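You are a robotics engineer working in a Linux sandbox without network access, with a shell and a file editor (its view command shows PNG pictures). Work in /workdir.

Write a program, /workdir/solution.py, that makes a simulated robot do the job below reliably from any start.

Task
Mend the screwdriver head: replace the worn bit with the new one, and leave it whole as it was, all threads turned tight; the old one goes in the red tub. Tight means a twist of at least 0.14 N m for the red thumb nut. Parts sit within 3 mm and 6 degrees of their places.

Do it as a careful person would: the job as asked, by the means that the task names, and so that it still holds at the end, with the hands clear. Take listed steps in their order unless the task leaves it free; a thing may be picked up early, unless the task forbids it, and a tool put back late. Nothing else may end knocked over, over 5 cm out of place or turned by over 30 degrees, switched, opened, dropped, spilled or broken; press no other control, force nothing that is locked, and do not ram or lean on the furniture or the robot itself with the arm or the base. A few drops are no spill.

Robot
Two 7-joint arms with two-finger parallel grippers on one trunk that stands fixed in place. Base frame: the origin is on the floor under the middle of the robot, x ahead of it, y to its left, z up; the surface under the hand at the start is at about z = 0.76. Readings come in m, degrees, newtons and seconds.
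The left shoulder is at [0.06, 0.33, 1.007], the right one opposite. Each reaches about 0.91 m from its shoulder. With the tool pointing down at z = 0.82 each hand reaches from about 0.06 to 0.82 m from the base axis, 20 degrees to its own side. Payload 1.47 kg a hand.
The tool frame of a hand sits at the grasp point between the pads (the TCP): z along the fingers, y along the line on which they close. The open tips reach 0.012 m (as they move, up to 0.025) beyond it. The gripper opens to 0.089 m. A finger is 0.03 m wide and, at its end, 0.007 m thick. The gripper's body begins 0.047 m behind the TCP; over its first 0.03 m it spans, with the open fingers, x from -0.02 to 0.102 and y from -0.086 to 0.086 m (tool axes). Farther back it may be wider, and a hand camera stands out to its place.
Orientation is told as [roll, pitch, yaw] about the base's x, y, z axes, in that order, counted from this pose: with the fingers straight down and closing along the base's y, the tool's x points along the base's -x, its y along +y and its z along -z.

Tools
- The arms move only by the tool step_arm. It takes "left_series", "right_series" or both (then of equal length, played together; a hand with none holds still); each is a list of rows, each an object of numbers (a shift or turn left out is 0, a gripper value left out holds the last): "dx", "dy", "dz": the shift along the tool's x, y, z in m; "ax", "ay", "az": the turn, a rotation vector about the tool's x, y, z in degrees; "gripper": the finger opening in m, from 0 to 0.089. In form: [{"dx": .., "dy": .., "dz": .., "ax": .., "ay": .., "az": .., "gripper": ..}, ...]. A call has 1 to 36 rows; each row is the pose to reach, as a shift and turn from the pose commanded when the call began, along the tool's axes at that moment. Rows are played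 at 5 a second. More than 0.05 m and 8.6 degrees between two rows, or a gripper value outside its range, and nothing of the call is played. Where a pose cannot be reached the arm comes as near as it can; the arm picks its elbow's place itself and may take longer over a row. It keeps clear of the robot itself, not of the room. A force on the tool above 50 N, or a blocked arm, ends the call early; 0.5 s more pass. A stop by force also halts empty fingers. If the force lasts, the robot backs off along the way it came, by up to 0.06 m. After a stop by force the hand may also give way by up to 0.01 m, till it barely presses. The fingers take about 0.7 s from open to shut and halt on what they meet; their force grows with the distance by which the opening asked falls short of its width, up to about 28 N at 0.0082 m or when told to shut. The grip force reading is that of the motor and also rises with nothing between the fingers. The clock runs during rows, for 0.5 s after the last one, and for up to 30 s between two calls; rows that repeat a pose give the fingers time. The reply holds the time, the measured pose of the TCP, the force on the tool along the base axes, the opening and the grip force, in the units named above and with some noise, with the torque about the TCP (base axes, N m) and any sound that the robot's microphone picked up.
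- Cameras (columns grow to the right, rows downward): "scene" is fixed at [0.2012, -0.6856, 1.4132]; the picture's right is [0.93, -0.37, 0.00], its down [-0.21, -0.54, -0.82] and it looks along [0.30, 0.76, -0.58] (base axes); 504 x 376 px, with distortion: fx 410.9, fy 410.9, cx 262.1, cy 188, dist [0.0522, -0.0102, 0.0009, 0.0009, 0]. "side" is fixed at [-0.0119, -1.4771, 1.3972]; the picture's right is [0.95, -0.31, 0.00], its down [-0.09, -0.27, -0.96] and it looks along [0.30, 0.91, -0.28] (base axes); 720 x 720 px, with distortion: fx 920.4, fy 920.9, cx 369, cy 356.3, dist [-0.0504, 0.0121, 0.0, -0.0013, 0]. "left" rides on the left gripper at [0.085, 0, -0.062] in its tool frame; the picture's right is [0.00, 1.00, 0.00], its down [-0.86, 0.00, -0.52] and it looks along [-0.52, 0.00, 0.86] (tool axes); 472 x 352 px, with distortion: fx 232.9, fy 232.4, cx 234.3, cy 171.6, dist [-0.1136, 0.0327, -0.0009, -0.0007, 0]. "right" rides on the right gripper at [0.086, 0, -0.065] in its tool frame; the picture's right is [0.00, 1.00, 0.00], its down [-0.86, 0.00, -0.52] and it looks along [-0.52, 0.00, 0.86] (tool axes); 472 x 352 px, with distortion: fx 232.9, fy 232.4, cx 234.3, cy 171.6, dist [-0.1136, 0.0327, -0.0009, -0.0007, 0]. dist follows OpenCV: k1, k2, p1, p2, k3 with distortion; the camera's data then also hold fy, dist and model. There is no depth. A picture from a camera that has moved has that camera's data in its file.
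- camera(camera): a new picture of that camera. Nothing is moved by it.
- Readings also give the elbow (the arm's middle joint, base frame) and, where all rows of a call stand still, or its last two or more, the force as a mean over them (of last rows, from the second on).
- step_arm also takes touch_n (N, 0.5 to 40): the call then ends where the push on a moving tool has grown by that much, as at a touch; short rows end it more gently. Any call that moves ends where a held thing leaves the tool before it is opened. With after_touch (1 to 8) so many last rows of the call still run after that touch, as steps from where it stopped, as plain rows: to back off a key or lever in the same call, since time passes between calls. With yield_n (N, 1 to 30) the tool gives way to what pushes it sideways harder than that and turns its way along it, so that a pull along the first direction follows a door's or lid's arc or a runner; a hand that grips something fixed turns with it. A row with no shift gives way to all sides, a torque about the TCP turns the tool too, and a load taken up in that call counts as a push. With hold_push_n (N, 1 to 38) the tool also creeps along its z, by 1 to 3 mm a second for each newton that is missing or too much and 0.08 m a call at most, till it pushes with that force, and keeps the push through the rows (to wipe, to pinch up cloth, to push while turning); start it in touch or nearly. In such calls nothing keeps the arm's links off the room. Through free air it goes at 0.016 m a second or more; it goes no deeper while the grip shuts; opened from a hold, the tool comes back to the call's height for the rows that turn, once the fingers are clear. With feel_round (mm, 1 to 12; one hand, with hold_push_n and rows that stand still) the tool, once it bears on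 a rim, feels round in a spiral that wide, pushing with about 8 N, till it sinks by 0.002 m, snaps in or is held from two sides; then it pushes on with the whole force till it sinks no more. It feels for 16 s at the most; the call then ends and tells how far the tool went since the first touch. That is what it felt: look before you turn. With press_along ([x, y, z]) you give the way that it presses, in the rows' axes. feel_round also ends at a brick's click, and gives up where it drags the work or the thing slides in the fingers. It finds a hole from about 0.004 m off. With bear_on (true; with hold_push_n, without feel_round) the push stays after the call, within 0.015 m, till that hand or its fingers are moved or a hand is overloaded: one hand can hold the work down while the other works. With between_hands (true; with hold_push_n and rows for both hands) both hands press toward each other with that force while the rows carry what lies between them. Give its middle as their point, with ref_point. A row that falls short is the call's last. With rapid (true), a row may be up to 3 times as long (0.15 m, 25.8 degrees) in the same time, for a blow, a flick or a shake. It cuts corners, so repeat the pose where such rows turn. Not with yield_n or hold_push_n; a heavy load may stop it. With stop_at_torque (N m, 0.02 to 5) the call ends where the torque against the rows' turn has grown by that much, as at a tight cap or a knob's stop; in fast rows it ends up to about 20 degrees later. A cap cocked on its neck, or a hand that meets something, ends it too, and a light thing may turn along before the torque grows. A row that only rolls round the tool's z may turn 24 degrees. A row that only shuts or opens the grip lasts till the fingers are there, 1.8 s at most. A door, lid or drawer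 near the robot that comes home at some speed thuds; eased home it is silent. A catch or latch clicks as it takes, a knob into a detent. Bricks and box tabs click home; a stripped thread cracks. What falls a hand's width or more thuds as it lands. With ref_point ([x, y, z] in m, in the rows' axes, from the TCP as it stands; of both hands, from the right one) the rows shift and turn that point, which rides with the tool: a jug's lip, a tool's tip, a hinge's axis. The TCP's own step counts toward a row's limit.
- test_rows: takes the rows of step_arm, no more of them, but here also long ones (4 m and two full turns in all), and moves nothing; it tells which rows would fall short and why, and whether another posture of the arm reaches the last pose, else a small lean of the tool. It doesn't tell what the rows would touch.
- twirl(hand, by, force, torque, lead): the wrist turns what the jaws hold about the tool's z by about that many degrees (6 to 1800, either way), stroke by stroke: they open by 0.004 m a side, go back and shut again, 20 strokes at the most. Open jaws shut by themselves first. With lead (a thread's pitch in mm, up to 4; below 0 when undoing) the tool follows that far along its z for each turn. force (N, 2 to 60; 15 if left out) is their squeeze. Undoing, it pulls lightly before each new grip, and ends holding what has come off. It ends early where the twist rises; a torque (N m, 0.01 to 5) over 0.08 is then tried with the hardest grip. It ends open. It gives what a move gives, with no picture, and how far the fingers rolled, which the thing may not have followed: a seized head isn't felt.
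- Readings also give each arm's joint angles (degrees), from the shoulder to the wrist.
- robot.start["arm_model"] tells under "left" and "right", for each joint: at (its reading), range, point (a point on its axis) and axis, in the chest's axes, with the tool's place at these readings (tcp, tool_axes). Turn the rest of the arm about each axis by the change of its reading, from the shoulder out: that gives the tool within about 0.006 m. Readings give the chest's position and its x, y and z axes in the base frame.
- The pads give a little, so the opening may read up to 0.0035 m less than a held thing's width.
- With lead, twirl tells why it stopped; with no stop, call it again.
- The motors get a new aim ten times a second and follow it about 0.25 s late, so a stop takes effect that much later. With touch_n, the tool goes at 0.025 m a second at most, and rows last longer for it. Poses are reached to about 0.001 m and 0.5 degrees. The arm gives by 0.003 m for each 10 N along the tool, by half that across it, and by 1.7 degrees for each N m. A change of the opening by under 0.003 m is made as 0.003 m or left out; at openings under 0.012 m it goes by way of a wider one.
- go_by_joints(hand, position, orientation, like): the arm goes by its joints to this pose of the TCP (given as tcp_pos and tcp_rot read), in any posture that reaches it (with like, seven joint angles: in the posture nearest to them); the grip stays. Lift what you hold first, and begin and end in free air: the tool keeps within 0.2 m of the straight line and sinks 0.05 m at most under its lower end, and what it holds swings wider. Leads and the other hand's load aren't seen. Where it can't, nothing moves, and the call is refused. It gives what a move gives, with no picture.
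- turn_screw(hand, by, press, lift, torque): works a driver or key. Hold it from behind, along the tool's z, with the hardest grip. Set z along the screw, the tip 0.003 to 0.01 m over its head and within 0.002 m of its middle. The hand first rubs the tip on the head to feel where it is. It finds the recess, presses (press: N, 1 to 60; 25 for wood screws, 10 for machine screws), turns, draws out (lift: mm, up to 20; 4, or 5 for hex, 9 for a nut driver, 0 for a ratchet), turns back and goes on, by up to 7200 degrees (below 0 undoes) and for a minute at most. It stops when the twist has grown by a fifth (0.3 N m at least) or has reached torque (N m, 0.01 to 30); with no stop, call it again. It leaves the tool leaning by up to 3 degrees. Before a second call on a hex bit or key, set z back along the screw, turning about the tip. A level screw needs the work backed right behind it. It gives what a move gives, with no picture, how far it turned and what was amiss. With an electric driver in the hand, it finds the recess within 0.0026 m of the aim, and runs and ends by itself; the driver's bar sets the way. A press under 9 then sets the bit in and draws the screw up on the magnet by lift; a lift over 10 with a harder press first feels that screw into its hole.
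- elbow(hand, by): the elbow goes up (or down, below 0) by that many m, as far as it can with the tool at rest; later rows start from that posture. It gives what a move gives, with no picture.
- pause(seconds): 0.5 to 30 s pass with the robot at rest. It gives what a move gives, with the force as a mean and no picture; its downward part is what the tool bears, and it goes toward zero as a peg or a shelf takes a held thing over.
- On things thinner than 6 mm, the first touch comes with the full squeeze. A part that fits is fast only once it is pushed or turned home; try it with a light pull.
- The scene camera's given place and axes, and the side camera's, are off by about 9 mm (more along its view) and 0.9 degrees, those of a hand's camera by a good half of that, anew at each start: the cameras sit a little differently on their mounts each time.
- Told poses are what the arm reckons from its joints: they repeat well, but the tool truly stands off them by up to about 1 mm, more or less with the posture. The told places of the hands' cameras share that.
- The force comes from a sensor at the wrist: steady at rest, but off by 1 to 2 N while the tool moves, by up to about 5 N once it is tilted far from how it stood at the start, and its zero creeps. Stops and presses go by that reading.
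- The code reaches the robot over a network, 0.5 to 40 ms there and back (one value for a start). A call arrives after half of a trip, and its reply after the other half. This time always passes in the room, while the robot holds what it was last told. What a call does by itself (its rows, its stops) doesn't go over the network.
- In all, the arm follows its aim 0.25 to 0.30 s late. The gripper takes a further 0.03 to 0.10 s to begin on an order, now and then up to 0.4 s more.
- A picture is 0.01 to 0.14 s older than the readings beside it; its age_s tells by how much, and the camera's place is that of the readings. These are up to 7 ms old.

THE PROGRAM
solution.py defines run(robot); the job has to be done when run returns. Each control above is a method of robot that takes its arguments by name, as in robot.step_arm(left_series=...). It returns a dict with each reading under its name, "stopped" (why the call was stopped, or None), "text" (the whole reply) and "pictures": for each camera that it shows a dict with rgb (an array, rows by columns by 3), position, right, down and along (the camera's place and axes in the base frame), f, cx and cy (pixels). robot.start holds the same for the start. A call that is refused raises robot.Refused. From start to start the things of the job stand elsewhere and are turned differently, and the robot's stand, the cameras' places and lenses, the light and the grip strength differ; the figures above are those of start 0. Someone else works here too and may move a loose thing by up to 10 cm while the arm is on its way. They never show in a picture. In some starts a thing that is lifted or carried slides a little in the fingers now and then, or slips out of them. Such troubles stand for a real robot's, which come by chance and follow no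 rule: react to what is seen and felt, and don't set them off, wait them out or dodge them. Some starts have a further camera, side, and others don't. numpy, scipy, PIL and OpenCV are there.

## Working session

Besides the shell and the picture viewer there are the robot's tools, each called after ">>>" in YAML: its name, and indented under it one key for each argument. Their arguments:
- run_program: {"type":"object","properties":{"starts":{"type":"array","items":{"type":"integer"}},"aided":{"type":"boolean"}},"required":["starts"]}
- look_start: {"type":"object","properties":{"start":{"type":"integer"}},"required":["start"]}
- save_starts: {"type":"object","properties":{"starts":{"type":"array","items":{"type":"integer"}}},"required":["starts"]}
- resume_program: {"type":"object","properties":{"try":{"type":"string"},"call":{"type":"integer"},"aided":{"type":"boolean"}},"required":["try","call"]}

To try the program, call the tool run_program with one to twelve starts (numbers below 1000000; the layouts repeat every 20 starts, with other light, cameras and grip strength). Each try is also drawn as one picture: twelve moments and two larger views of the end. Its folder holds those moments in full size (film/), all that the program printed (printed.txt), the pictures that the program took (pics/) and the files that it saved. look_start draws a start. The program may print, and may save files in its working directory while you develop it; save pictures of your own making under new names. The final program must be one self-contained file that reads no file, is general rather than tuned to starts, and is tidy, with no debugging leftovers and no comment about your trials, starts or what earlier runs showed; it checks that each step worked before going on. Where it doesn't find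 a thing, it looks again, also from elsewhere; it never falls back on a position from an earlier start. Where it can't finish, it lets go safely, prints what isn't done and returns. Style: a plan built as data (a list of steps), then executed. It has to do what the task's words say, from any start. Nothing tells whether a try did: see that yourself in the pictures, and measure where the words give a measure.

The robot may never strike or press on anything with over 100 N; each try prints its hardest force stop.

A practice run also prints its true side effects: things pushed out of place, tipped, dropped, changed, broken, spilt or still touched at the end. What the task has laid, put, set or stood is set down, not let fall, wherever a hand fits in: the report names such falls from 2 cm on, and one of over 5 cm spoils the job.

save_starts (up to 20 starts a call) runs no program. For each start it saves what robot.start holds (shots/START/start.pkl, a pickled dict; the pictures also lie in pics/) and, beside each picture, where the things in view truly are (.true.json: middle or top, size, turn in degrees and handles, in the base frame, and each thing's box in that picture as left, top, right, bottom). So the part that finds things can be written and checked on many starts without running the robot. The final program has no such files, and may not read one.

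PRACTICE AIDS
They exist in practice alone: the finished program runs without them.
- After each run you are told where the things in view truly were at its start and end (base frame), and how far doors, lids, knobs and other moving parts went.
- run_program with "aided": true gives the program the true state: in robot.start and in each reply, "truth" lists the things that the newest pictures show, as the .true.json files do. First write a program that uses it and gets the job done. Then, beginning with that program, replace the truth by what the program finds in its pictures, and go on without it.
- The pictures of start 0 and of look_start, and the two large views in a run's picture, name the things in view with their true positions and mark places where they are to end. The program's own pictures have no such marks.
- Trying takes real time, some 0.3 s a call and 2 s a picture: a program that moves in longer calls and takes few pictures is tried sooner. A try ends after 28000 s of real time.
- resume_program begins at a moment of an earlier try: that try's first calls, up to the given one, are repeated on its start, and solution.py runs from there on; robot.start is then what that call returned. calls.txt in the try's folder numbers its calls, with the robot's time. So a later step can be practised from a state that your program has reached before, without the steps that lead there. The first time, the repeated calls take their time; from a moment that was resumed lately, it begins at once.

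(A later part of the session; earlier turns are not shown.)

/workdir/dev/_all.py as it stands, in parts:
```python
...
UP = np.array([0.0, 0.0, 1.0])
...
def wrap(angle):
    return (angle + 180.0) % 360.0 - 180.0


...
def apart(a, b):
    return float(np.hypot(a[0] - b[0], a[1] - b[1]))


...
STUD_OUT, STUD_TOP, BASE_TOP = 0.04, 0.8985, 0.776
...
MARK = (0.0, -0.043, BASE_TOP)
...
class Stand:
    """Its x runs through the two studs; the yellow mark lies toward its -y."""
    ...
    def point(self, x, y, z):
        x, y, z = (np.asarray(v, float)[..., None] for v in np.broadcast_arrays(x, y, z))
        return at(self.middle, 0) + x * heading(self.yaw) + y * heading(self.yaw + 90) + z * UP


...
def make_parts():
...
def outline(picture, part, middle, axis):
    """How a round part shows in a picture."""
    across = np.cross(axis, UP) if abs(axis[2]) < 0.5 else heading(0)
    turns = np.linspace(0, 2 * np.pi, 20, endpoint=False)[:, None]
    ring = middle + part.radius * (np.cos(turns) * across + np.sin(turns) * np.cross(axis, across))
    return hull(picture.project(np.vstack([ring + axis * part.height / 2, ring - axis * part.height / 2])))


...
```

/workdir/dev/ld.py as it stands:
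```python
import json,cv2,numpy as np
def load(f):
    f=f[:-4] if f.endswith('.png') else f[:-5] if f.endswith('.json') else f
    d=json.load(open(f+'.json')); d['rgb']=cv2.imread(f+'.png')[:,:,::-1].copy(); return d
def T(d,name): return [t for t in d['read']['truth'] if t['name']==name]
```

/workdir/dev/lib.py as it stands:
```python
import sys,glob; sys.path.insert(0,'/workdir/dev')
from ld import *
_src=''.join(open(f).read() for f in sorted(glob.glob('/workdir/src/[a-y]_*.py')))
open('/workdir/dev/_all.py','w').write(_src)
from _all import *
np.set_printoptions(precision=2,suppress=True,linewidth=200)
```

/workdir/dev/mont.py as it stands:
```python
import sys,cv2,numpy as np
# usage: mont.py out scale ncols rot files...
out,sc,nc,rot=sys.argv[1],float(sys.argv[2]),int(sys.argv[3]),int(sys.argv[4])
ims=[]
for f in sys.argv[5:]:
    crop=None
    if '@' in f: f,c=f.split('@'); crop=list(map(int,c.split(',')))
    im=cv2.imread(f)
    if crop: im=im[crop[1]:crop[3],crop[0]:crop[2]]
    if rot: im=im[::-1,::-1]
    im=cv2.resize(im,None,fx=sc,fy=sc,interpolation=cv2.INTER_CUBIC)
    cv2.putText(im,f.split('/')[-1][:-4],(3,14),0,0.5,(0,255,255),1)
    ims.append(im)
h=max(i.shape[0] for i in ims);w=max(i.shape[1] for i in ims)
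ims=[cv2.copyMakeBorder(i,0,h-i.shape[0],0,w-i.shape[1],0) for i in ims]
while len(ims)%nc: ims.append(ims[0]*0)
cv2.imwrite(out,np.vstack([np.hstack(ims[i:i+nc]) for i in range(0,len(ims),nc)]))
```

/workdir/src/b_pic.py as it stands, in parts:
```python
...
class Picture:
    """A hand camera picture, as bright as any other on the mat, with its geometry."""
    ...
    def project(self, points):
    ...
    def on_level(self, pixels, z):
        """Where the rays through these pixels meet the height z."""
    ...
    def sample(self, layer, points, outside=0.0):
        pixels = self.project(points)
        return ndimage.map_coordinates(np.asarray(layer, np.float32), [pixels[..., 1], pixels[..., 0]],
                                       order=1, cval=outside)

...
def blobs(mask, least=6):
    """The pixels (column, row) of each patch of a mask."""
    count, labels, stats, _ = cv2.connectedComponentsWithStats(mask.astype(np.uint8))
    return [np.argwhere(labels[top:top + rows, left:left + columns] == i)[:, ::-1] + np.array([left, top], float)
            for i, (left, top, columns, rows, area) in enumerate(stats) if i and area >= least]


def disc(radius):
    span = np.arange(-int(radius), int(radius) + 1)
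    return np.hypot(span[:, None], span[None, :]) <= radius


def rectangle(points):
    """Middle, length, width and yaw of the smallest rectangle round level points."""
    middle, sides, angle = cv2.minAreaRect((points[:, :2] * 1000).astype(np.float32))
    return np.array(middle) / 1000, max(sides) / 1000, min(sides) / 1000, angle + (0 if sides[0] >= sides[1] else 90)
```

```bash
cd /workdir; cut -c1-190 runs/012_start7/log.txt | grep -v " pic " | awk 'NR<20 || NR>62' | head -170
```

```text
== survey
stand [ 0.387  -0.1429] 265.9515 mount [-0.0049  0.0052  0.0146  0.0046 -0.0008  0.0113] tub (array([0.4144, 0.2001]), 93.44837784767151) plate [ 0.5315 -0.3278]
== unscrew first nut
  over nut t40 [0.3838, -0.1831, 0.9295] [0.1, 0.1, 44.6] e [-0.4, -0.3, 0.5] F [0.0, 0.0, -0.1] Tz 0.0 w 0.03
  at nut t41 [0.3842, -0.1831, 0.9122] [0.0, 0.1, 44.6] e [-0.0, -0.3, 0.2] F [0.1, 0.0, -0.1] Tz 0.0 w 0.03
  grip first nut t43 [0.3844, -0.1832, 0.9124] [0.0, 0.1, 44.7] e [0.2, -0.4, 0.4] F [0.9, -0.7, 0.2] Tz -0.02 w 0.0212
  break t44 [0.3843, -0.1833, 0.9123] [0.0, 0.1, 47.4] e [0.1, -0.5, 0.3] F [0.1, -0.3, 0.3] Tz -0.08 w 0.0212
  break t44 [0.3843, -0.1834, 0.9123] [0.0, 0.1, 50.3] e [0.1, -0.6, 0.3] F [0.1, -0.2, 0.1] Tz -0.12 w 0.0212
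  break t45 [0.3843, -0.1834, 0.9123] [0.0, 0.1, 53.5] e [0.1, -0.6, 0.3] F [0.2, -0.3, 0.3] Tz -0.06 w 0.0212
  break t46 [0.3844, -0.1834, 0.9123] [0.0, 0.1, 56.4] e [0.2, -0.6, 0.3] F [0.2, -0.3, 0.0] Tz 0.01 w 0.0212
  break t47 [0.3844, -0.1834, 0.9123] [0.0, 0.1, 59.6] e [0.2, -0.6, 0.3] F [0.1, -0.1, -0.2] Tz 0.01 w 0.0212
  break t47 [0.3844, -0.1834, 0.9123] [0.0, 0.1, 62.4] e [0.2, -0.6, 0.3] F [0.2, -0.4, 0.1] Tz -0.05 w 0.0212
  break t48 [0.3844, -0.1834, 0.9123] [0.0, 0.1, 65.4] e [0.2, -0.6, 0.3] F [0.1, -0.3, 0.1] Tz -0.01 w 0.0212
  break t49 [0.3845, -0.1835, 0.9123] [0.0, 0.1, 68.6] e [0.3, -0.7, 0.3] F [-0.2, -0.4, 0.2] Tz -0.03 w 0.0212
  turned t52 [0.3844, -0.1829, 0.9129] [0.1, 0.0, 4.7] e [0.2, -0.1, 0.0] F [0.6, 0.4, 0.2] Tz 0.01 w 0.0208
  grip first nut t58 [0.3848, -0.183, 0.9133] [0.2, 0.1, 44.7] e [0.6, -0.2, 0.4] F [0.6, -0.5, -0.1] Tz -0.01 w 0.0212
  turned t61 [0.3845, -0.1831, 0.9143] [0.0, -0.2, 4.6] e [0.3, -0.3, 0.5] F [0.3, -0.2, 0.0] Tz 0.01 w 0.0212
  grip first nut t67 [0.3843, -0.1835, 0.9139] [0.0, 0.1, 44.3] e [0.1, -0.7, 0.1] F [0.3, -0.8, -0.1] Tz -0.03 w 0.0216
  turned t70 [0.3843, -0.1831, 0.9148] [0.1, -0.1, 4.7] e [0.1, -0.3, 0.1] F [0.1, 0.3, 0.0] Tz 0.02 w 0.0212
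  grip yoke t218 [0.3857, -0.1653, 0.8995] [-0.1, 0.3, -94.0] e [0.3, 0.6, 0.0] F [-0.4, -0.3, 0.0] Tz 0.0 w 0.026
  eased t218 [0.3857, -0.1653, 0.8995] [-0.1, 0.3, -94.0] e [0.0, 0.0, 0.0] F [-0.3, -0.4, 0.0] Tz -0.01 w 0.026
  lifted t221 [0.3859, -0.1656, 0.9503] [-0.1, 0.3, -94.0] e [0.2, -0.3, 0.3] F [0.0, -0.3, -1.1] Tz 0.0 w 0.026
best yaw 225 room 0.0505
  down yoke t228 [0.3563, -0.3735, 0.7867] [-0.1, 0.3, -135.0] e [0.6, 0.8, 0.0] F [-0.1, -0.3, -0.9] Tz -0.01 w 0.026 stopped in row 8 (right hand): TOUCH
== lift_off barrel
  at barrel t238 [0.3871, -0.1429, 0.8719] [-0.1, 0.1, -94.0] e [0.1, 0.0, 0.4] F [-0.3, -0.1, 0.1] Tz 0.0 w 0.0376
  grip barrel t240 [0.3871, -0.1428, 0.8727] [-0.1, 0.1, -94.0] e [0.1, 0.1, 1.2] F [-0.2, -0.1, 0.0] Tz 0.0 w 0.0248
  eased t240 [0.3871, -0.1428, 0.8727] [-0.1, 0.1, -94.0] e [0.0, 0.0, 1.2] F [-0.2, -0.2, 0.1] Tz 0.0 w 0.0248
  lifted t244 [0.3868, -0.1422, 0.9505] [-0.1, 0.1, -94.0] e [-0.3, 0.6, 0.5] F [-0.1, 0.0, -1.0] Tz 0.0 w 0.0248
best yaw 285 room 0.0426
  down barrel t251 [0.3876, 0.0537, 0.8096] [0.0, 0.1, -74.9] e [0.6, 0.7, -0.0] F [-0.1, -0.4, 0.0] Tz 0.0 w 0.0248 stopped in row 9 (right hand): TOUCH
== lift_off spring
  at spring t261 [0.3876, -0.1429, 0.88] [0.0, -0.3, -93.6] e [0.6, 0.0, 0.5] F [0.1, -0.5, -0.2] Tz -0.03 w 0.0252
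  grip spring t262 [0.3876, -0.1431, 0.8797] [0.0, -0.4, -93.7] e [0.6, -0.2, 0.2] F [-0.1, -0.2, 0.0] Tz -0.01 w 0.0132
  eased t262 [0.3876, -0.1431, 0.8797] [0.0, -0.4, -93.6] e [0.0, 0.0, 0.2] F [-0.2, -0.2, 0.0] Tz -0.01 w 0.0132
  lifted t265 [0.3879, -0.1428, 0.9505] [0.0, -0.3, -93.6] e [0.3, 0.3, 0.5] F [-0.1, -0.2, -0.2] Tz -0.01 w 0.0132
best yaw 255 room 0.0387
  down spring t273 [0.6181, -0.1456, 0.7884] [0.3, -0.4, -104.9] e [0.1, -0.6, 0.0] F [0.0, -0.4, 0.5] Tz -0.01 w 0.0132 stopped in row 9 (right hand): TOUCH
== lift_off collar
  at collar t283 [0.388, -0.1428, 0.858] [0.1, 0.1, -94.0] e [1.0, 0.1, 0.0] F [-0.1, -0.2, 0.1] Tz 0.0 w 0.0296
  grip collar t284 [0.3875, -0.1428, 0.8581] [0.0, 0.1, -94.0] e [0.5, 0.1, 0.1] F [-2.3, 0.0, 0.3] Tz -0.01 w 0.0181
  eased t285 [0.3875, -0.1428, 0.8581] [0.0, 0.1, -94.0] e [0.0, 0.0, 0.1] F [-2.6, 0.1, 0.1] Tz -0.01 w 0.0181
  pull t286 [0.3875, -0.1428, 0.8581] [-0.1, 0.1, -94.0] e [0.0, 0.0, -2.9] F [-1.5, 1.6, -7.9] Tz -0.01 w 0.0181
  pull t287 [0.388, -0.1424, 0.8642] [0.0, 0.1, -94.0] e [0.5, 0.4, 0.2] F [-2.2, -0.5, -1.0] Tz -0.03 w 0.0181 heard: pop
  pull t288 [0.388, -0.1428, 0.8669] [0.1, 0.1, -94.0] e [0.5, 0.0, -0.1] F [-1.2, -0.3, -0.7] Tz -0.01 w 0.0181
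  pull t289 [0.3885, -0.1428, 0.8703] [0.1, 0.1, -94.0] e [1.0, 0.0, 0.3] F [-0.1, -0.5, 0.0] Tz -0.01 w 0.0181
  pull t290 [0.3881, -0.1428, 0.8728] [0.1, 0.1, -94.0] e [0.6, 0.0, -0.2] F [-0.3, -0.2, -0.3] Tz -0.01 w 0.0181
  pull t291 [0.3883, -0.1428, 0.8761] [0.1, 0.1, -94.0] e [0.8, 0.0, 0.1] F [-0.2, 0.0, -0.4] Tz -0.01 w 0.0181
  lifted t294 [0.388, -0.1423, 0.9501] [0.1, 0.1, -94.0] e [0.5, 0.5, 0.1] F [-0.3, -0.1, -0.4] Tz -0.02 w 0.0181
best yaw 315 room 0.0349
  down collar t302 [0.3162, 0.0833, 0.789] [0.2, 0.2, -44.9] e [1.2, 0.3, 0.0] F [-0.2, -0.4, 0.5] Tz -0.02 w 0.0181 stopped in row 9 (right hand): TOUCH
== scrap worn bit
best yaw 355.9515 room 0.0098
  grip worn bit t314 [0.3796, -0.143, 0.8844] [-0.4, -27.0, -3.9] e [0.7, -0.6, 0.4] F [0.2, 1.0, -1.0] Tz -0.08 w 0.004
  lifted t317 [0.3801, -0.143, 0.9142] [-0.4, -27.0, -3.9] e [0.5, 0.0, 0.2] F [0.1, 0.9, -1.3] Tz -0.07 w 0.004
best yaw 270 room 0.012
  in tub t328 [0.4157, 0.1792, 0.7987] [0.4, 36.7, -89.8] e [0.5, -0.5, -0.0] F [1.2, -0.2, -0.3] Tz 0.11 w 0.004 stopped in row 11 (right hand): TOUCH
== fit new bit
best yaw 225 room 0.0136
best yaw 225 room 0.0136
  grip new bit t344 [0.5327, -0.3272, 0.8162] [-0.2, 0.2, -135.2] e [0.0, 0.6, 0.2] F [-0.4, -0.2, 0.3] Tz 0.0 w 0.004
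  grip new bit t348 [0.533, -0.3269, 0.8159] [0.2, 0.1, -45.1] e [0.3, 0.9, -0.1] F [-0.2, -0.2, 0.0] Tz 0.0 w 0.004
offset [-0.  0.  0.]
  over seat new bit off [ 0.2 -0.3 -0.2] t357 [0.3872, -0.1432, 0.8918] [0.1, 0.2, -94.1] e [0.2, -0.3, -0.2] F [-0.2, 0.1, 0.0] Tz -0.01 w 0.004
  sunk 0.0 t359 [0.3877, -0.143, 0.875] [0.1, 0.2, -94.1] e [0.7, -0.1, -0.0] F [-0.1, 0.0, 0.1] Tz -0.01 w 0.004 stopped in row 7 (right hand): TOUCH
== fit collar
best yaw 300 room 0.0223
  true {'name': 'black collar', 'centre': [0.316, 0.084, 0.771], 'size': [0.019, 0.018, 0.022], 'yaw': -45.0, 'tilt': 0, 'foot_top_z': [0.76, 0.782]}
best yaw 300 room 0.0225
  grip collar t374 [0.3154, 0.0834, 0.7894] [0.1, 0.1, -59.9] e [-0.6, -0.6, 0.4] F [-0.2, -0.1, 0.0] Tz -0.01 w 0.0189
offset [0. 0. 0.]
  over seat collar off [ 0.2 -0.4 -0.3] t382 [0.3872, -0.1433, 0.9247] [-0.1, -0.1, -94.2] e [0.2, -0.4, -0.3] F [-0.4, -0.1, -0.3] Tz 0.01 w 0.0189
  sunk 1.8 t387 [0.3873, -0.143, 0.8598] [0.0, -0.1, -94.2] e [0.3, -0.1, 0.0] F [-0.4, -0.1, 0.3] Tz 0.0 w 0.0189 stopped in row 24 (right hand): TOUCH
  push t388 [0.3877, -0.1426, 0.8597] [0.0, -0.1, -94.2] e [0.7, 0.3, 1.9] F [-1.7, -1.0, 4.6] Tz 0.0 w 0.0189
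  push t389 [0.3877, -0.1425, 0.8596] [0.1, 0.0, -94.2] e [0.7, 0.4, 3.8] F [-1.9, -2.0, 8.6] Tz 0.0 w 0.0189
  push t390 [0.3877, -0.1426, 0.8595] [0.1, 0.1, -94.1] e [0.7, 0.3, 5.7] F [-3.7, -1.5, 12.5] Tz 0.0 w 0.0189
  push t391 [0.3875, -0.1427, 0.8586] [-0.1, -0.1, -94.2] e [0.5, 0.2, 6.8] F [-6.9, -4.8, 16.5] Tz 0.01 w 0.0189 heard: snap
== fit spring
best yaw 270 room 0.0302
  true {'name': 'return spring', 'centre': [0.619, -0.145, 0.769], 'size': [0.014, 0.013, 0.019], 'yaw': -105.0, 'tilt': 0, 'foot_top_z': [0.76, 0.779]}
best yaw 270 room 0.0309
  grip spring t407 [0.6193, -0.1453, 0.7894] [0.2, -0.3, -89.9] e [0.3, -0.3, 0.9] F [-0.5, -0.1, 0.4] Tz 0.0 w 0.0141
offset [0. 0. 0.]
  over seat spring off [-0.5  0.3 -0.2] t415 [0.3865, -0.1426, 0.9243] [0.0, 0.3, -94.1] e [-0.5, 0.3, -0.2] F [-0.5, 0.0, 0.0] Tz 0.0 w 0.0141
  sunk 0.7 t419 [0.3867, -0.142, 0.8802] [0.0, 0.3, -94.1] e [-0.3, 0.9, -0.0] F [-0.5, -0.1, 0.1] Tz 0.0 w 0.0141 stopped in row 17 (right hand): TOUCH
== fit barrel
best yaw 285 room 0.0388
  true {'name': 'brass barrel', 'centre': [0.388, 0.054, 0.785], 'size': [0.026, 0.025, 0.05], 'yaw': -75.0, 'tilt': 0, 'foot_top_z': [0.76, 0.81]}
best yaw 285 room 0.0387
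  grip barrel t434 [0.3874, 0.054, 0.8085] [-0.1, -0.1, -75.3] e [-0.6, 0.0, 0.0] F [-1.2, -0.4, 0.5] Tz 0.0 w 0.0248
offset [0. 0. 0.]
  over seat barrel off [ 0.8 -0.4  0.2] t442 [0.3878, -0.1433, 0.9447] [-0.4, 0.3, -94.0] e [0.8, -0.4, 0.2] F [-0.5, -0.1, -0.8] Tz -0.01 w 0.0248
  sunk 0.3 t448 [0.387, -0.1428, 0.8718] [-0.3, 0.2, -94.0] e [-0.0, 0.1, 0.1] F [-0.6, -0.2, 0.4] Tz -0.01 w 0.0248 stopped in row 26 (right hand): TOUCH
== fit yoke
best yaw 315.0 room 0.0425
  true {'name': 'nose yoke', 'centre': [0.367, -0.352, 0.784], 'size': [0.1, 0.043, 0.048], 'yaw': -135.0, 'tilt': 0, 'foot_top_z': [0.76, 0.808]}
best yaw -45.0 room 0.0427
  nose t463 [0.3726, -0.3575, 0.8007] [0.1, 0.2, -44.8] e [-0.6, 0.7, -0.3] F [-0.6, 0.1, 0.0] Tz -0.01 w 0.016
  grip yoke t473 [0.3572, -0.3742, 0.7859] [-0.2, 0.1, -134.8] e [0.3, 0.2, -0.6] F [-0.3, -0.2, 0.0] Tz -0.01 w 0.026
offset [-22.6981   0.       0.    ]
  over seat yoke off [-1.  -0.2 -0.3] t482 [0.3844, -0.1658, 0.9282] [-0.5, 0.2, -94.0] e [-1.0, -0.2, -0.3] F [-0.5, -0.1, -1.0] Tz -0.01 w 0.026
  sunk 9.2 t484 [0.3853, -0.1657, 0.9087] [-0.4, 0.4, -94.0] e [-0.1, -0.1, -0.0] F [-0.3, 0.0, -0.3] Tz -0.02 w 0.026 stopped in row 9 (right hand): TOUCH
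  felt -1.3 t502 [0.386, -0.1666, 0.8982] [0.0, -1.5, -94.7] e [0.0, 0.0, 0.0] F [-2.0, -0.5, 6.3] Tz 0.14 w 0.026 the right tool went since the first touch: [0.0003, -0.0008, -0.0005]
== screw_on second nut
best yaw 285 room 0.0377
  true {'name': 'red thumb nut', 'centre': [0.324, 0.006, 0.766], 'size': [0.022, 0.021, 0.012], 'yaw': 23.0, 'tilt': 0, 'foot_top_z': [0.76, 0.772]}
best yaw 285 room 0.0378
  grip second nut t516 [0.3241, 0.0052, 0.7866] [0.4, 0.1, -75.0] e [0.1, -0.8, -0.4] F [-0.5, 0.0, -0.2] Tz -0.01 w 0.0216
  grip second nut t520 [0.3243, 0.0053, 0.7871] [-0.1, -0.2, 15.1] e [0.3, -0.7, 0.1] F [-0.6, -0.1, -0.3] Tz -0.01 w 0.0216
offset [-0.2191  0.      0.    ]
  over seat second nut off [ 0.8 -0.   0.5] t528 [0.3909, -0.103, 0.9295] [-0.1, 0.2, 14.3] e [0.8, -0.0, 0.5] F [-0.3, -0.1, -0.4] Tz -0.01 w 0.0216
  on stud t530 [0.3904, -0.103, 0.9169] [-0.1, 0.2, 14.3] e [0.3, -0.0, 0.0] F [-0.4, -0.3, 0.2] Tz -0.01 w 0.0216 stopped in row 8 (right hand): TOUCH
  turned t536 [0.3904, -0.1028, 0.9159] [0.1, 0.1, 54.2] e [0.3, 0.2, -0.1] F [-0.1, -3.3, 0.1] Tz 0.01 w 0.0216
  pull t537 [0.3904, -0.1029, 0.9159] [0.1, 0.0, 54.3] e [0.3, 0.1, -4.1] F [3.4, 0.9, -8.5] Tz -0.01 w 0.0216
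  grip second nut t545 [0.3904, -0.103, 0.9158] [0.0, 0.2, 14.5] e [0.3, -0.0, -0.2] F [-0.3, -2.6, 0.4] Tz 0.0 w 0.0216
  turned t550 [0.3903, -0.103, 0.915] [0.2, 0.2, 54.4] e [0.2, -0.0, -0.1] F [0.0, -3.8, 0.2] Tz 0.01 w 0.0216
  grip second nut t556 [0.3901, -0.1031, 0.9149] [0.1, 0.2, 14.2] e [0.0, -0.1, -0.2] F [-0.4, -2.9, 0.3] Tz -0.02 w 0.0221
  turned t563 [0.3901, -0.1033, 0.9142] [0.0, 0.0, 54.2] e [0.0, -0.3, -0.0] F [-0.2, -3.1, 0.2] Tz 0.02 w 0.0221
  grip second nut t569 [0.391, -0.103, 0.9142] [0.0, 0.3, 14.1] e [0.9, -0.0, -0.0] F [0.2, -2.9, 0.2] Tz -0.02 w 0.0221
  turned t577 [0.3904, -0.1025, 0.9133] [-0.1, 0.0, 54.4] e [0.3, 0.5, -0.0] F [-0.2, -0.1, -0.1] Tz -0.02 w 0.0221
  grip second nut t583 [0.3902, -0.1031, 0.9133] [0.0, 0.2, 14.5] e [0.1, -0.1, -0.0] F [-0.1, -2.8, 0.2] Tz 0.0 w 0.0221
  turned t589 [0.3901, -0.1032, 0.9127] [0.0, 0.0, 54.1] e [0.0, -0.2, 0.3] F [-0.3, -4.1, 0.4] Tz 0.01 w 0.0221
  grip second nut t596 [0.3904, -0.1031, 0.9124] [0.1, 0.2, 14.6] e [0.3, -0.1, -0.0] F [-0.2, -1.3, -0.2] Tz -0.01 w 0.0221
  turned t602 [0.3903, -0.1028, 0.9119] [0.0, -0.2, 54.2] e [0.2, 0.2, 0.4] F [-0.6, -0.5, -0.3] Tz 0.02 w 0.0216
  grip second nut t608 [0.3904, -0.1028, 0.9123] [0.0, 0.3, 14.5] e [0.3, 0.2, 0.3] F [0.3, -2.7, -0.1] Tz -0.01 w 0.0216
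  turned t614 [0.3899, -0.1025, 0.9115] [0.0, -0.2, 136.2] e [-0.2, 0.5, 0.2] F [-0.5, -0.5, -0.1] Tz 0.03 w 0.0208 stopped in row 18 (right hand): the torque grew by the amount asked; the c
  open t616 [0.3899, -0.1025, 0.9115] [0.0, -0.2, 136.2] e [-0.2, 0.5, 0.2] F [-0.3, -0.1, -0.2] Tz -0.01 w 0.03
  grip second nut t618 [0.3904, -0.1028, 0.9113] [-0.2, -0.2, -125.8] e [0.3, 0.2, -0.0] F [1.9, -1.7, -0.3] Tz -0.01 w 0.0216
  tight t619 [0.3904, -0.1028, 0.9113] [-0.2, -0.1, -128.3] e [0.3, 0.2, -0.0] F [2.9, -0.2, -0.3] Tz 0.09 w 0.0216
  tight t620 [0.3904, -0.1029, 0.9113] [-0.2, -0.1, -131.2] e [0.3, 0.1, -0.0] F [0.2, -0.2, -0.3] Tz 0.13 w 0.0216
  tight t620 [0.3904, -0.1029, 0.9113] [-0.2, 0.0, -134.2] e [0.3, 0.1, -0.0] F [0.1, 0.1, -0.2] Tz 0.15 w 0.0216
  tight t621 [0.3904, -0.1029, 0.9113] [-0.2, 0.1, -137.4] e [0.3, 0.1, -0.0] F [2.4, 0.5, -0.3] Tz 0.08 w 0.0216
  tight t622 [0.3904, -0.1029, 0.9113] [-0.2, 0.1, -140.2] e [0.3, 0.1, -0.0] F [-0.4, 0.5, -0.3] Tz 0.21 w 0.0216
  tight t623 [0.3904, -0.1029, 0.9113] [-0.2, 0.1, -143.2] e [0.3, 0.1, -0.0] F [-0.3, -0.2, -0.1] Tz 0.15 w 0.0216
  tight t623 [0.3904, -0.1029, 0.9112] [-0.2, 0.1, -146.0] e [0.3, 0.1, -0.1] F [0.0, -0.7, -0.3] Tz 0.12 w 0.0216
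  tight t624 [0.3904, -0.1029, 0.9112] [-0.2, 0.1, -149.1] e [0.3, 0.1, -0.1] F [0.0, -0.5, -0.3] Tz 0.18 w 0.0216
  tight t625 [0.3898, -0.1033, 0.9111] [-0.1, 0.2, -152.1] e [-0.3, -0.3, -0.2] F [0.2, -2.4, 0.2] Tz 0.2 w 0.0221
  tight t626 [0.3901, -0.1031, 0.9111] [0.0, 0.1, -155.0] e [0.0, -0.1, -0.2] F [1.3, -1.9, -0.4] Tz 0.19 w 0.0221
  tight t626 [0.39, -0.1031, 0.9111] [0.0, 0.1, -158.1] e [-0.1, -0.1, -0.2] F [-0.2, -0.8, -0.3] Tz 0.06 w 0.0221
  tight t627 [0.39, -0.1031, 0.9111] [0.0, 0.1, -161.1] e [-0.1, -0.1, -0.2] F [-0.5, 0.0, -0.4] Tz 0.15 w 0.0221
  tight t628 [0.39, -0.1031, 0.9111] [0.0, 0.1, -164.4] e [-0.1, -0.1, -0.2] F [-0.4, -0.3, -0.2] Tz 0.06 w 0.0216
  tight t629 [0.39, -0.1031, 0.911] [0.0, 0.1, -167.6] e [-0.1, -0.1, -0.3] F [-0.1, -0.2, -0.3] Tz 0.08 w 0.0216
== screw_on first nut
best yaw 165 room 0.0337
  true {'name': 'red thumb nut', 'centre': [0.451, 0.006, 0.766], 'size': [0.022, 0.021, 0.012], 'yaw': -2.0, 'tilt': 0, 'foot_top_z': [0.76, 0.772]}
best yaw 165 room 0.0331
  grip first nut t640 [0.4508, 0.0051, 0.7869] [-0.2, -0.2, 164.8] e [-0.2, -0.9, -0.1] F [-0.3, -0.2, -0.4] Tz -0.01 w 0.0221
  grip first nut t644 [0.4503, 0.0058, 0.7864] [0.1, 0.3, -105.0] e [-0.7, -0.2, -0.6] F [-0.9, -0.3, 0.2] Tz -0.01 w 0.0212
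offset [0.5467 0.     0.    ]
  over seat first nut off [ 0.3  0.1 -0.2] t653 [0.384, -0.1828, 0.9288] [0.4, 0.0, 4.2] e [0.3, 0.1, -0.2] F [-0.4, -0.4, -0.4] Tz -0.02 w 0.0212
  on stud t655 [0.384, -0.1829, 0.9166] [0.4, 0.1, 4.0] e [0.3, -0.0, 0.0] F [-0.1, -0.3, -0.2] Tz -0.12 w 0.0212 stopped in row 8 (right hand): TOUCH
  turned t662 [0.3844, -0.1829, 0.9163] [-0.2, -0.2, 44.0] e [0.7, -0.0, 0.6] F [3.3, -2.1, 0.1] Tz 0.01 w 0.0208
  pull t662 [0.3844, -0.1829, 0.9163] [-0.2, -0.3, 44.0] e [0.7, -0.0, -3.4] F [5.5, 0.7, -6.5] Tz -0.02 w 0.0208
  grip first nut t670 [0.3834, -0.1828, 0.9159] [0.4, -0.1, 4.4] e [-0.3, 0.1, 0.2] F [-0.8, -0.6, -0.4] Tz 0.02 w 0.0212
  turned t674 [0.384, -0.1833, 0.9156] [0.0, -0.1, 43.8] e [0.3, -0.4, 0.8] F [-2.1, -1.1, 3.4] Tz 0.01 w 0.0212
  grip first nut t681 [0.3839, -0.1827, 0.9155] [0.4, -0.2, 4.3] e [0.2, 0.2, 0.7] F [-0.2, -1.9, -0.3] Tz 0.0 w 0.0212
  turned t687 [0.3844, -0.1831, 0.9149] [-0.1, -0.5, 43.8] e [0.7, -0.2, 1.0] F [3.2, -1.8, 2.0] Tz 0.01 w 0.0212
  grip first nut t694 [0.3832, -0.1829, 0.914] [0.3, 0.0, 4.4] e [-0.5, -0.0, 0.1] F [-0.6, -0.3, -0.3] Tz 0.0 w 0.0212
  turned t700 [0.3841, -0.1831, 0.9138] [-0.1, -0.5, 44.1] e [0.4, -0.2, 0.8] F [2.4, -1.9, 2.3] Tz -0.03 w 0.0212
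  grip first nut t706 [0.3837, -0.1828, 0.9131] [0.2, -0.3, 4.4] e [0.0, 0.1, 0.1] F [-0.1, -0.2, -0.5] Tz -0.01 w 0.0212
  turned t712 [0.3844, -0.1829, 0.9129] [-0.1, -0.5, 44.1] e [0.7, -0.0, 0.8] F [2.8, -2.2, 1.6] Tz 0.0 w 0.0212
  grip first nut t719 [0.3832, -0.1828, 0.9118] [0.2, 0.0, 4.3] e [-0.5, 0.1, -0.3] F [-0.3, -2.8, -0.4] Tz 0.01 w 0.0216
  turned t725 [0.384, -0.183, 0.9116] [-0.1, -0.2, 43.8] e [0.3, -0.1, 0.4] F [3.4, -1.5, -0.4] Tz 0.01 w 0.0212
  grip first nut t731 [0.3834, -0.1828, 0.9123] [0.4, -0.3, 4.5] e [-0.3, 0.1, 0.3] F [-0.2, -1.1, -0.2] Tz 0.01 w 0.0216
  turned t735 [0.385, -0.1829, 0.9122] [-0.4, 0.2, 143.9] e [1.3, -0.0, 0.8] F [-0.3, 1.7, 0.3] Tz -0.11 w 0.0212 stopped in row 15 (right hand): the torque grew by the amount asked; the com
  open t736 [0.385, -0.1829, 0.9122] [-0.4, 0.2, 144.4] e [1.3, -0.0, 0.8] F [-0.3, -0.3, -0.6] Tz -0.01 w 0.0304
  grip first nut t739 [0.3842, -0.1828, 0.9123] [-0.1, 0.5, -135.0] e [0.5, 0.1, 0.9] F [-3.0, 1.4, 0.5] Tz 0.02 w 0.0216
  tight t739 [0.3844, -0.1825, 0.9123] [0.0, 0.4, -137.9] e [0.7, 0.4, 0.9] F [-0.8, 2.0, -0.5] Tz -0.07 w 0.0212
  tight t740 [0.3841, -0.1829, 0.9123] [-0.1, 0.5, -140.9] e [0.4, -0.0, 0.9] F [-1.9, 2.0, -0.4] Tz 0.06 w 0.0212
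  tight t741 [0.3842, -0.1828, 0.9123] [-0.2, 0.4, -143.8] e [0.5, 0.1, 0.9] F [-3.1, 0.8, 0.4] Tz 0.07 w 0.0208
```

```bash
cd /workdir; python3 dev/mont.py m.png 1.0 3 0 runs/012_start7/p*find_*.png runs/012_start7/p*carry_collar.png runs/012_start7/p*carry_secondnut.png; ls runs/012_start7 | tail -50 | grep png
```

```text
p053_gripped_spring.png
p054_carry_spring.png
p055_fitted_spring.png
p056_left_spring.png
p057_find_barrel.png
p058_gripped_barrel.png
p059_carry_barrel.png
p060_fitted_barrel.png
p061_left_barrel.png
p062_find_yoke.png
p063_gripped_yoke.png
p064_carry_yoke.png
p065_fitted_yoke.png
p066_left_yoke.png
p067_find_secondnut.png
p068_gripped_secondnut.png
p069_carry_secondnut.png
p070_onstud.png
p071_left_secondnut.png
p072_find_firstnut.png
p073_gripped_firstnut.png
p074_carry_firstnut.png
p075_onstud.png
p076_left_firstnut.png
```

View /workdir/m.png

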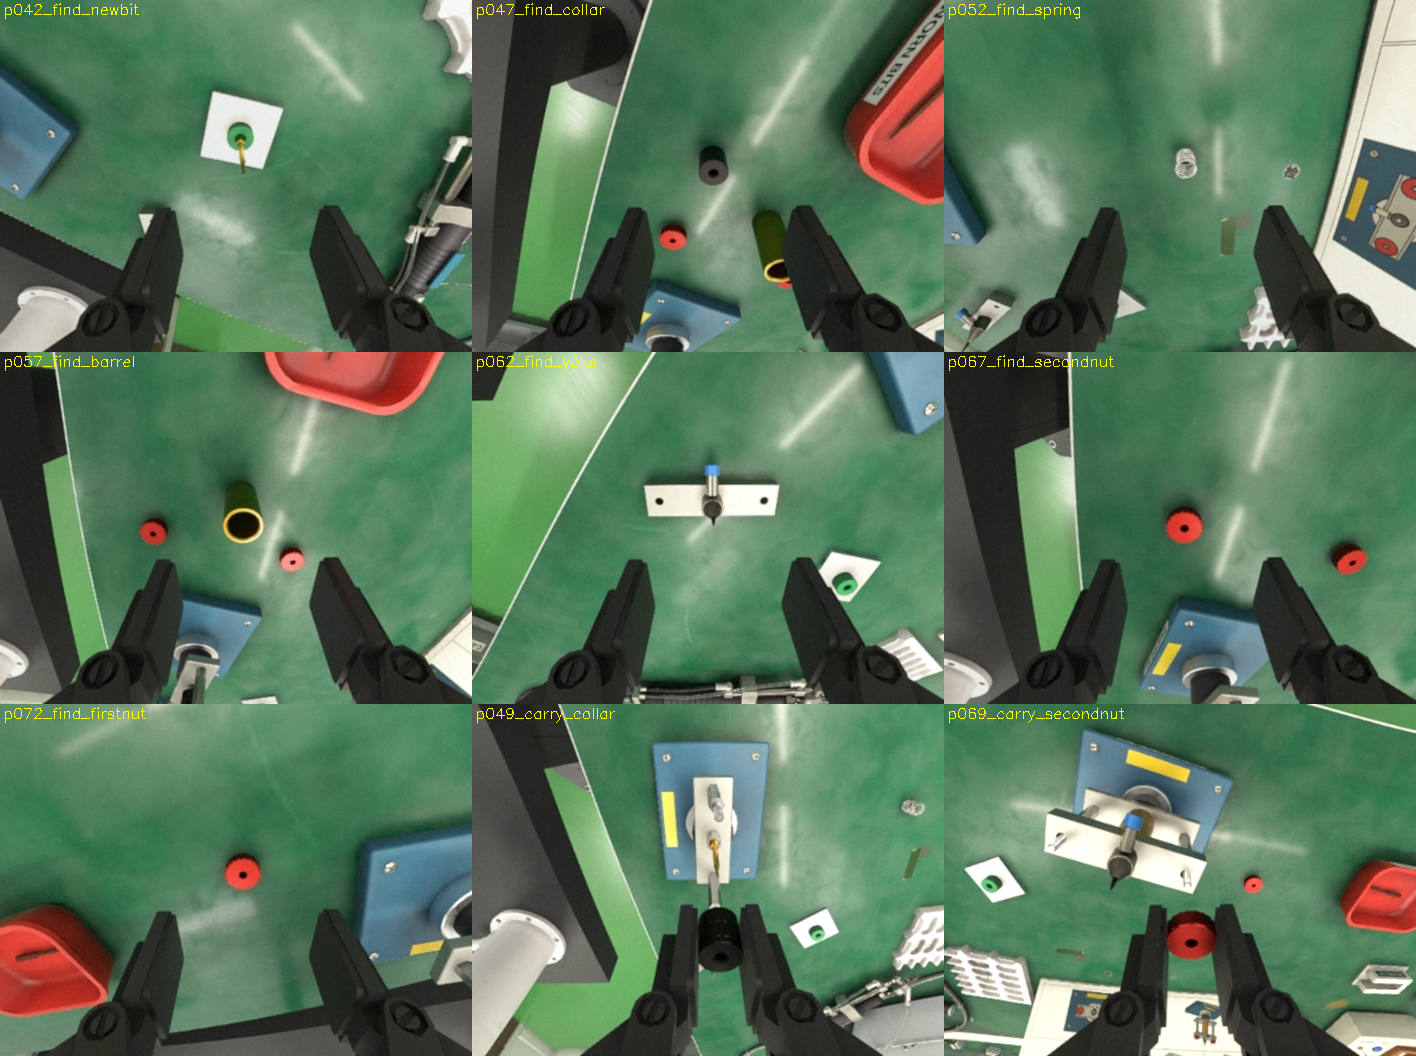

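```bash
cd /workdir; cat > dev/t8.py <<'E'
from lib import *
import os
parts=make_parts()
key={'nut':'first nut','barrel':'barrel','collar':'collar','spring':'spring'}
rows=[]
for k,n in key.items():
  ims=[]
  for f in sorted(glob.glob(f'runs/012_start*/p*find_*{k}.json')+glob.glob(f'runs/012_start*/p*put_*{k}.json'))[:9]:
    d=load(f); p=Picture(d,np.array(d['mount'])); tcp=d['read']['right_tcp_pos']
    t=min([t for t in d['read']['truth'] if k in t['name']],key=lambda t:apart(t['centre'],tcp)); c=np.array(t['centre'])
    u=p.project(c).round().astype(int); r=40 if k=='barrel' else 26
    im=np.clip(p.rgb,0,255).astype(np.uint8)[u[1]-r:u[1]+r,u[0]-r:u[0]+r,::-1]
    s=156/(2*r); im=cv2.resize(im,(156,156),interpolation=cv2.INTER_NEAREST)
    o=outline(p,parts[n],c,UP)[:,0]
    cv2.polylines(im,[((o-u+r+0.5)*s).astype(np.int32)],True,(255,0,255),1)
    ims.append(im)
  while len(ims)<9: ims.append(ims[0]*0)
  rows.append(np.hstack(ims))
cv2.imwrite('m.png',np.vstack(rows))
E
python3 dev/t8.py
```

```text
(no output)
```

View /workdir/m.png

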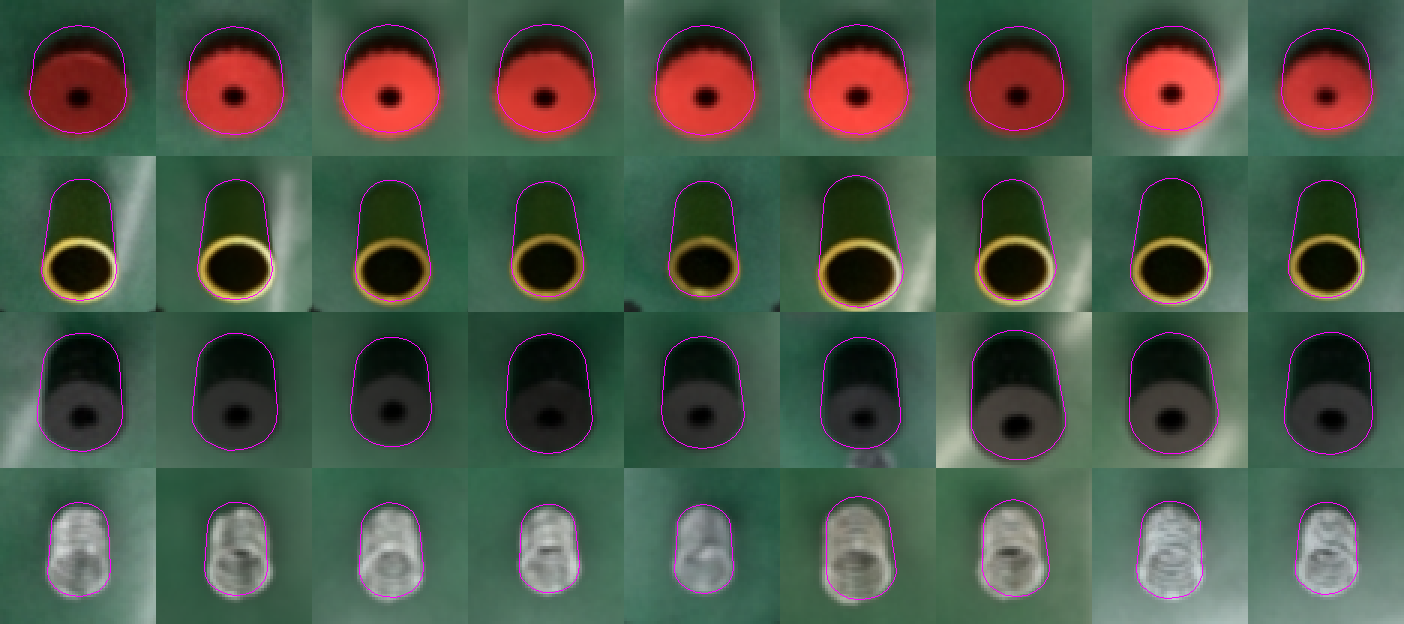

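```bash
cd /workdir; cat > dev/t9.py <<'E'
from lib import *
def find_base(pictures):
    found=[]
    for picture in pictures:
        for blob in blobs(ndimage.binary_closing(picture.blue, disc(3)), 1200):
            points=picture.on_level(blob, BASE_TOP-0.002)
            middle, length, width, yaw = rectangle(points)
            misfit = abs(length - 0.15) + abs(width - 0.11)
            stand=Stand(middle,yaw)
            along = np.linspace(-0.02, 0.02, 5)
            y=max(picture.sample(ndimage.binary_dilation(picture.yellow, disc(4)), stand.point(along, side * MARK[1], MARK[2])).mean() for side in (1,-1))
            found.append((round(misfit*1000,1),round(apart(middle,picture.place),2),round(float(y),1),middle,yaw))
    return found
for r in sorted(glob.glob('runs/01[12]_start*')):
    fs=sorted(glob.glob(r+'/p00[1-4]*.json'))
    D=[load(f) for f in fs]
    P=[Picture(d,np.zeros(6)) for d in D]
    t=[t for d in D for t in T(d,'service stand')][0]
    print(r[5:],[(m,a,y,round(apart(c,t['centre'])*1000),round(wrap(2*(yaw-t['yaw']))/2)) for m,a,y,c,yaw in sorted(find_base(P),key=lambda f:f[0])[:5]])
E
python3 dev/t9.py
```

```text
Traceback (most recent call last):
  File "/workdir/dev/t9.py", line 18, in <module>
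    t=[t for d in D for t in T(d,'service stand')][0]
      ~~~~~~~~~~~~~~~~~~~~~~~~~~~~~~~~~~~~~~~~~~~~^^^
IndexError: list index out of range
```

```bash
cd /workdir; sed -i "s/    t=\[t for d in D for t in T(d,'service stand')\]\[0\]/    t=[t for d in D for t in T(d,'service stand')]\n    if not t: t=[dict(centre=find_stand(P).middle,yaw=find_stand(P).yaw)]\n    t=t[0]/" dev/t9.py; python3 dev/t9.py; ls runs/011_start1 | head -30
```

```text
bit0.json
bit0.png
cal0.json
cal0.png
cal1.json
cal1.png
cal2.json
cal2.png
cal3.json
cal3.png
calls.txt
film
film.png
pics
printed.txt
solution.py
survey0.json
survey0.png
survey1.json
survey1.png
survey2.json
survey2.pngTraceback (most recent call last):
  File "/workdir/dev/t9.py", line 19, in <module>
    if not t: t=[dict(centre=find_stand(P).middle,yaw=find_stand(P).yaw)]
                             ^^^^^^^^^^^^^^^^^^^^
AttributeError: 'NoneType' object has no attribute 'middle'
```

```bash
cd /workdir; sed -i "s#fs=sorted(glob.glob(r+'/p00\[1-4\]\*.json'))#fs=sorted(glob.glob(r+'/*survey*.json'))#" dev/t9.py; python3 dev/t9.py
```

```text
011_start1 [(0.7, 0.09, 1.0, 8, 0), (3.4, 0.25, 1.0, 9, 0), (6.0, 0.27, 1.0, 5, 0)]
011_start12 [(3.5, 0.24, 1.0, 4, 0), (8.8, 0.15, 1.0, 3, 0)]
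011_start17 [(1.3, 0.14, 1.0, 3, 0), (1.3, 0.18, 1.0, 7, 0), (71.9, 0.33, 0.0, 43, 87), (77.0, 0.31, 0.8, 265, -26)]
011_start18 [(3.7, 0.16, 0.0, 4, 0), (4.1, 0.14, 1.0, 5, 0), (76.3, 0.32, 0.8, 405, -57)]
011_start19 [(4.5, 0.12, 0.0, 7, 0), (7.5, 0.21, 0.3, 10, 0), (54.0, 0.3, 0.0, 36, -90)]
011_start6 [(0.8, 0.14, 1.0, 6, 0), (6.9, 0.2, 1.0, 6, 0)]
012_start0 [(1.9, 0.23, 1.0, 5, 0), (2.4, 0.09, 1.0, 7, -1), (14.3, 0.22, 1.0, 3, 0)]
012_start3 [(2.3, 0.26, 1.0, 8, 0), (6.3, 0.05, 1.0, 10, 0), (6.6, 0.16, 1.0, 12, 0), (91.2, 0.31, 0.0, 60, 89)]
012_start4 [(2.9, 0.29, 0.8, 9, 1), (3.1, 0.15, 1.0, 9, 0), (3.4, 0.09, 1.0, 8, 0), (3.5, 0.34, 1.0, 11, 1)]
012_start5 [(2.6, 0.14, 1.0, 3, 1), (2.9, 0.18, 1.0, 4, 1), (27.9, 0.28, 0.0, 21, 1)]
012_start7 [(1.3, 0.12, 0.4, 5, 1), (2.3, 0.14, 1.0, 2, 1), (50.5, 0.31, 0.0, 21, -89), (58.9, 0.3, 0.0, 22, -87)]
012_start8 [(2.2, 0.09, 0.0, 5, 1), (3.2, 0.14, 1.0, 6, 0), (5.1, 0.28, 0.4, 6, -1)]
```

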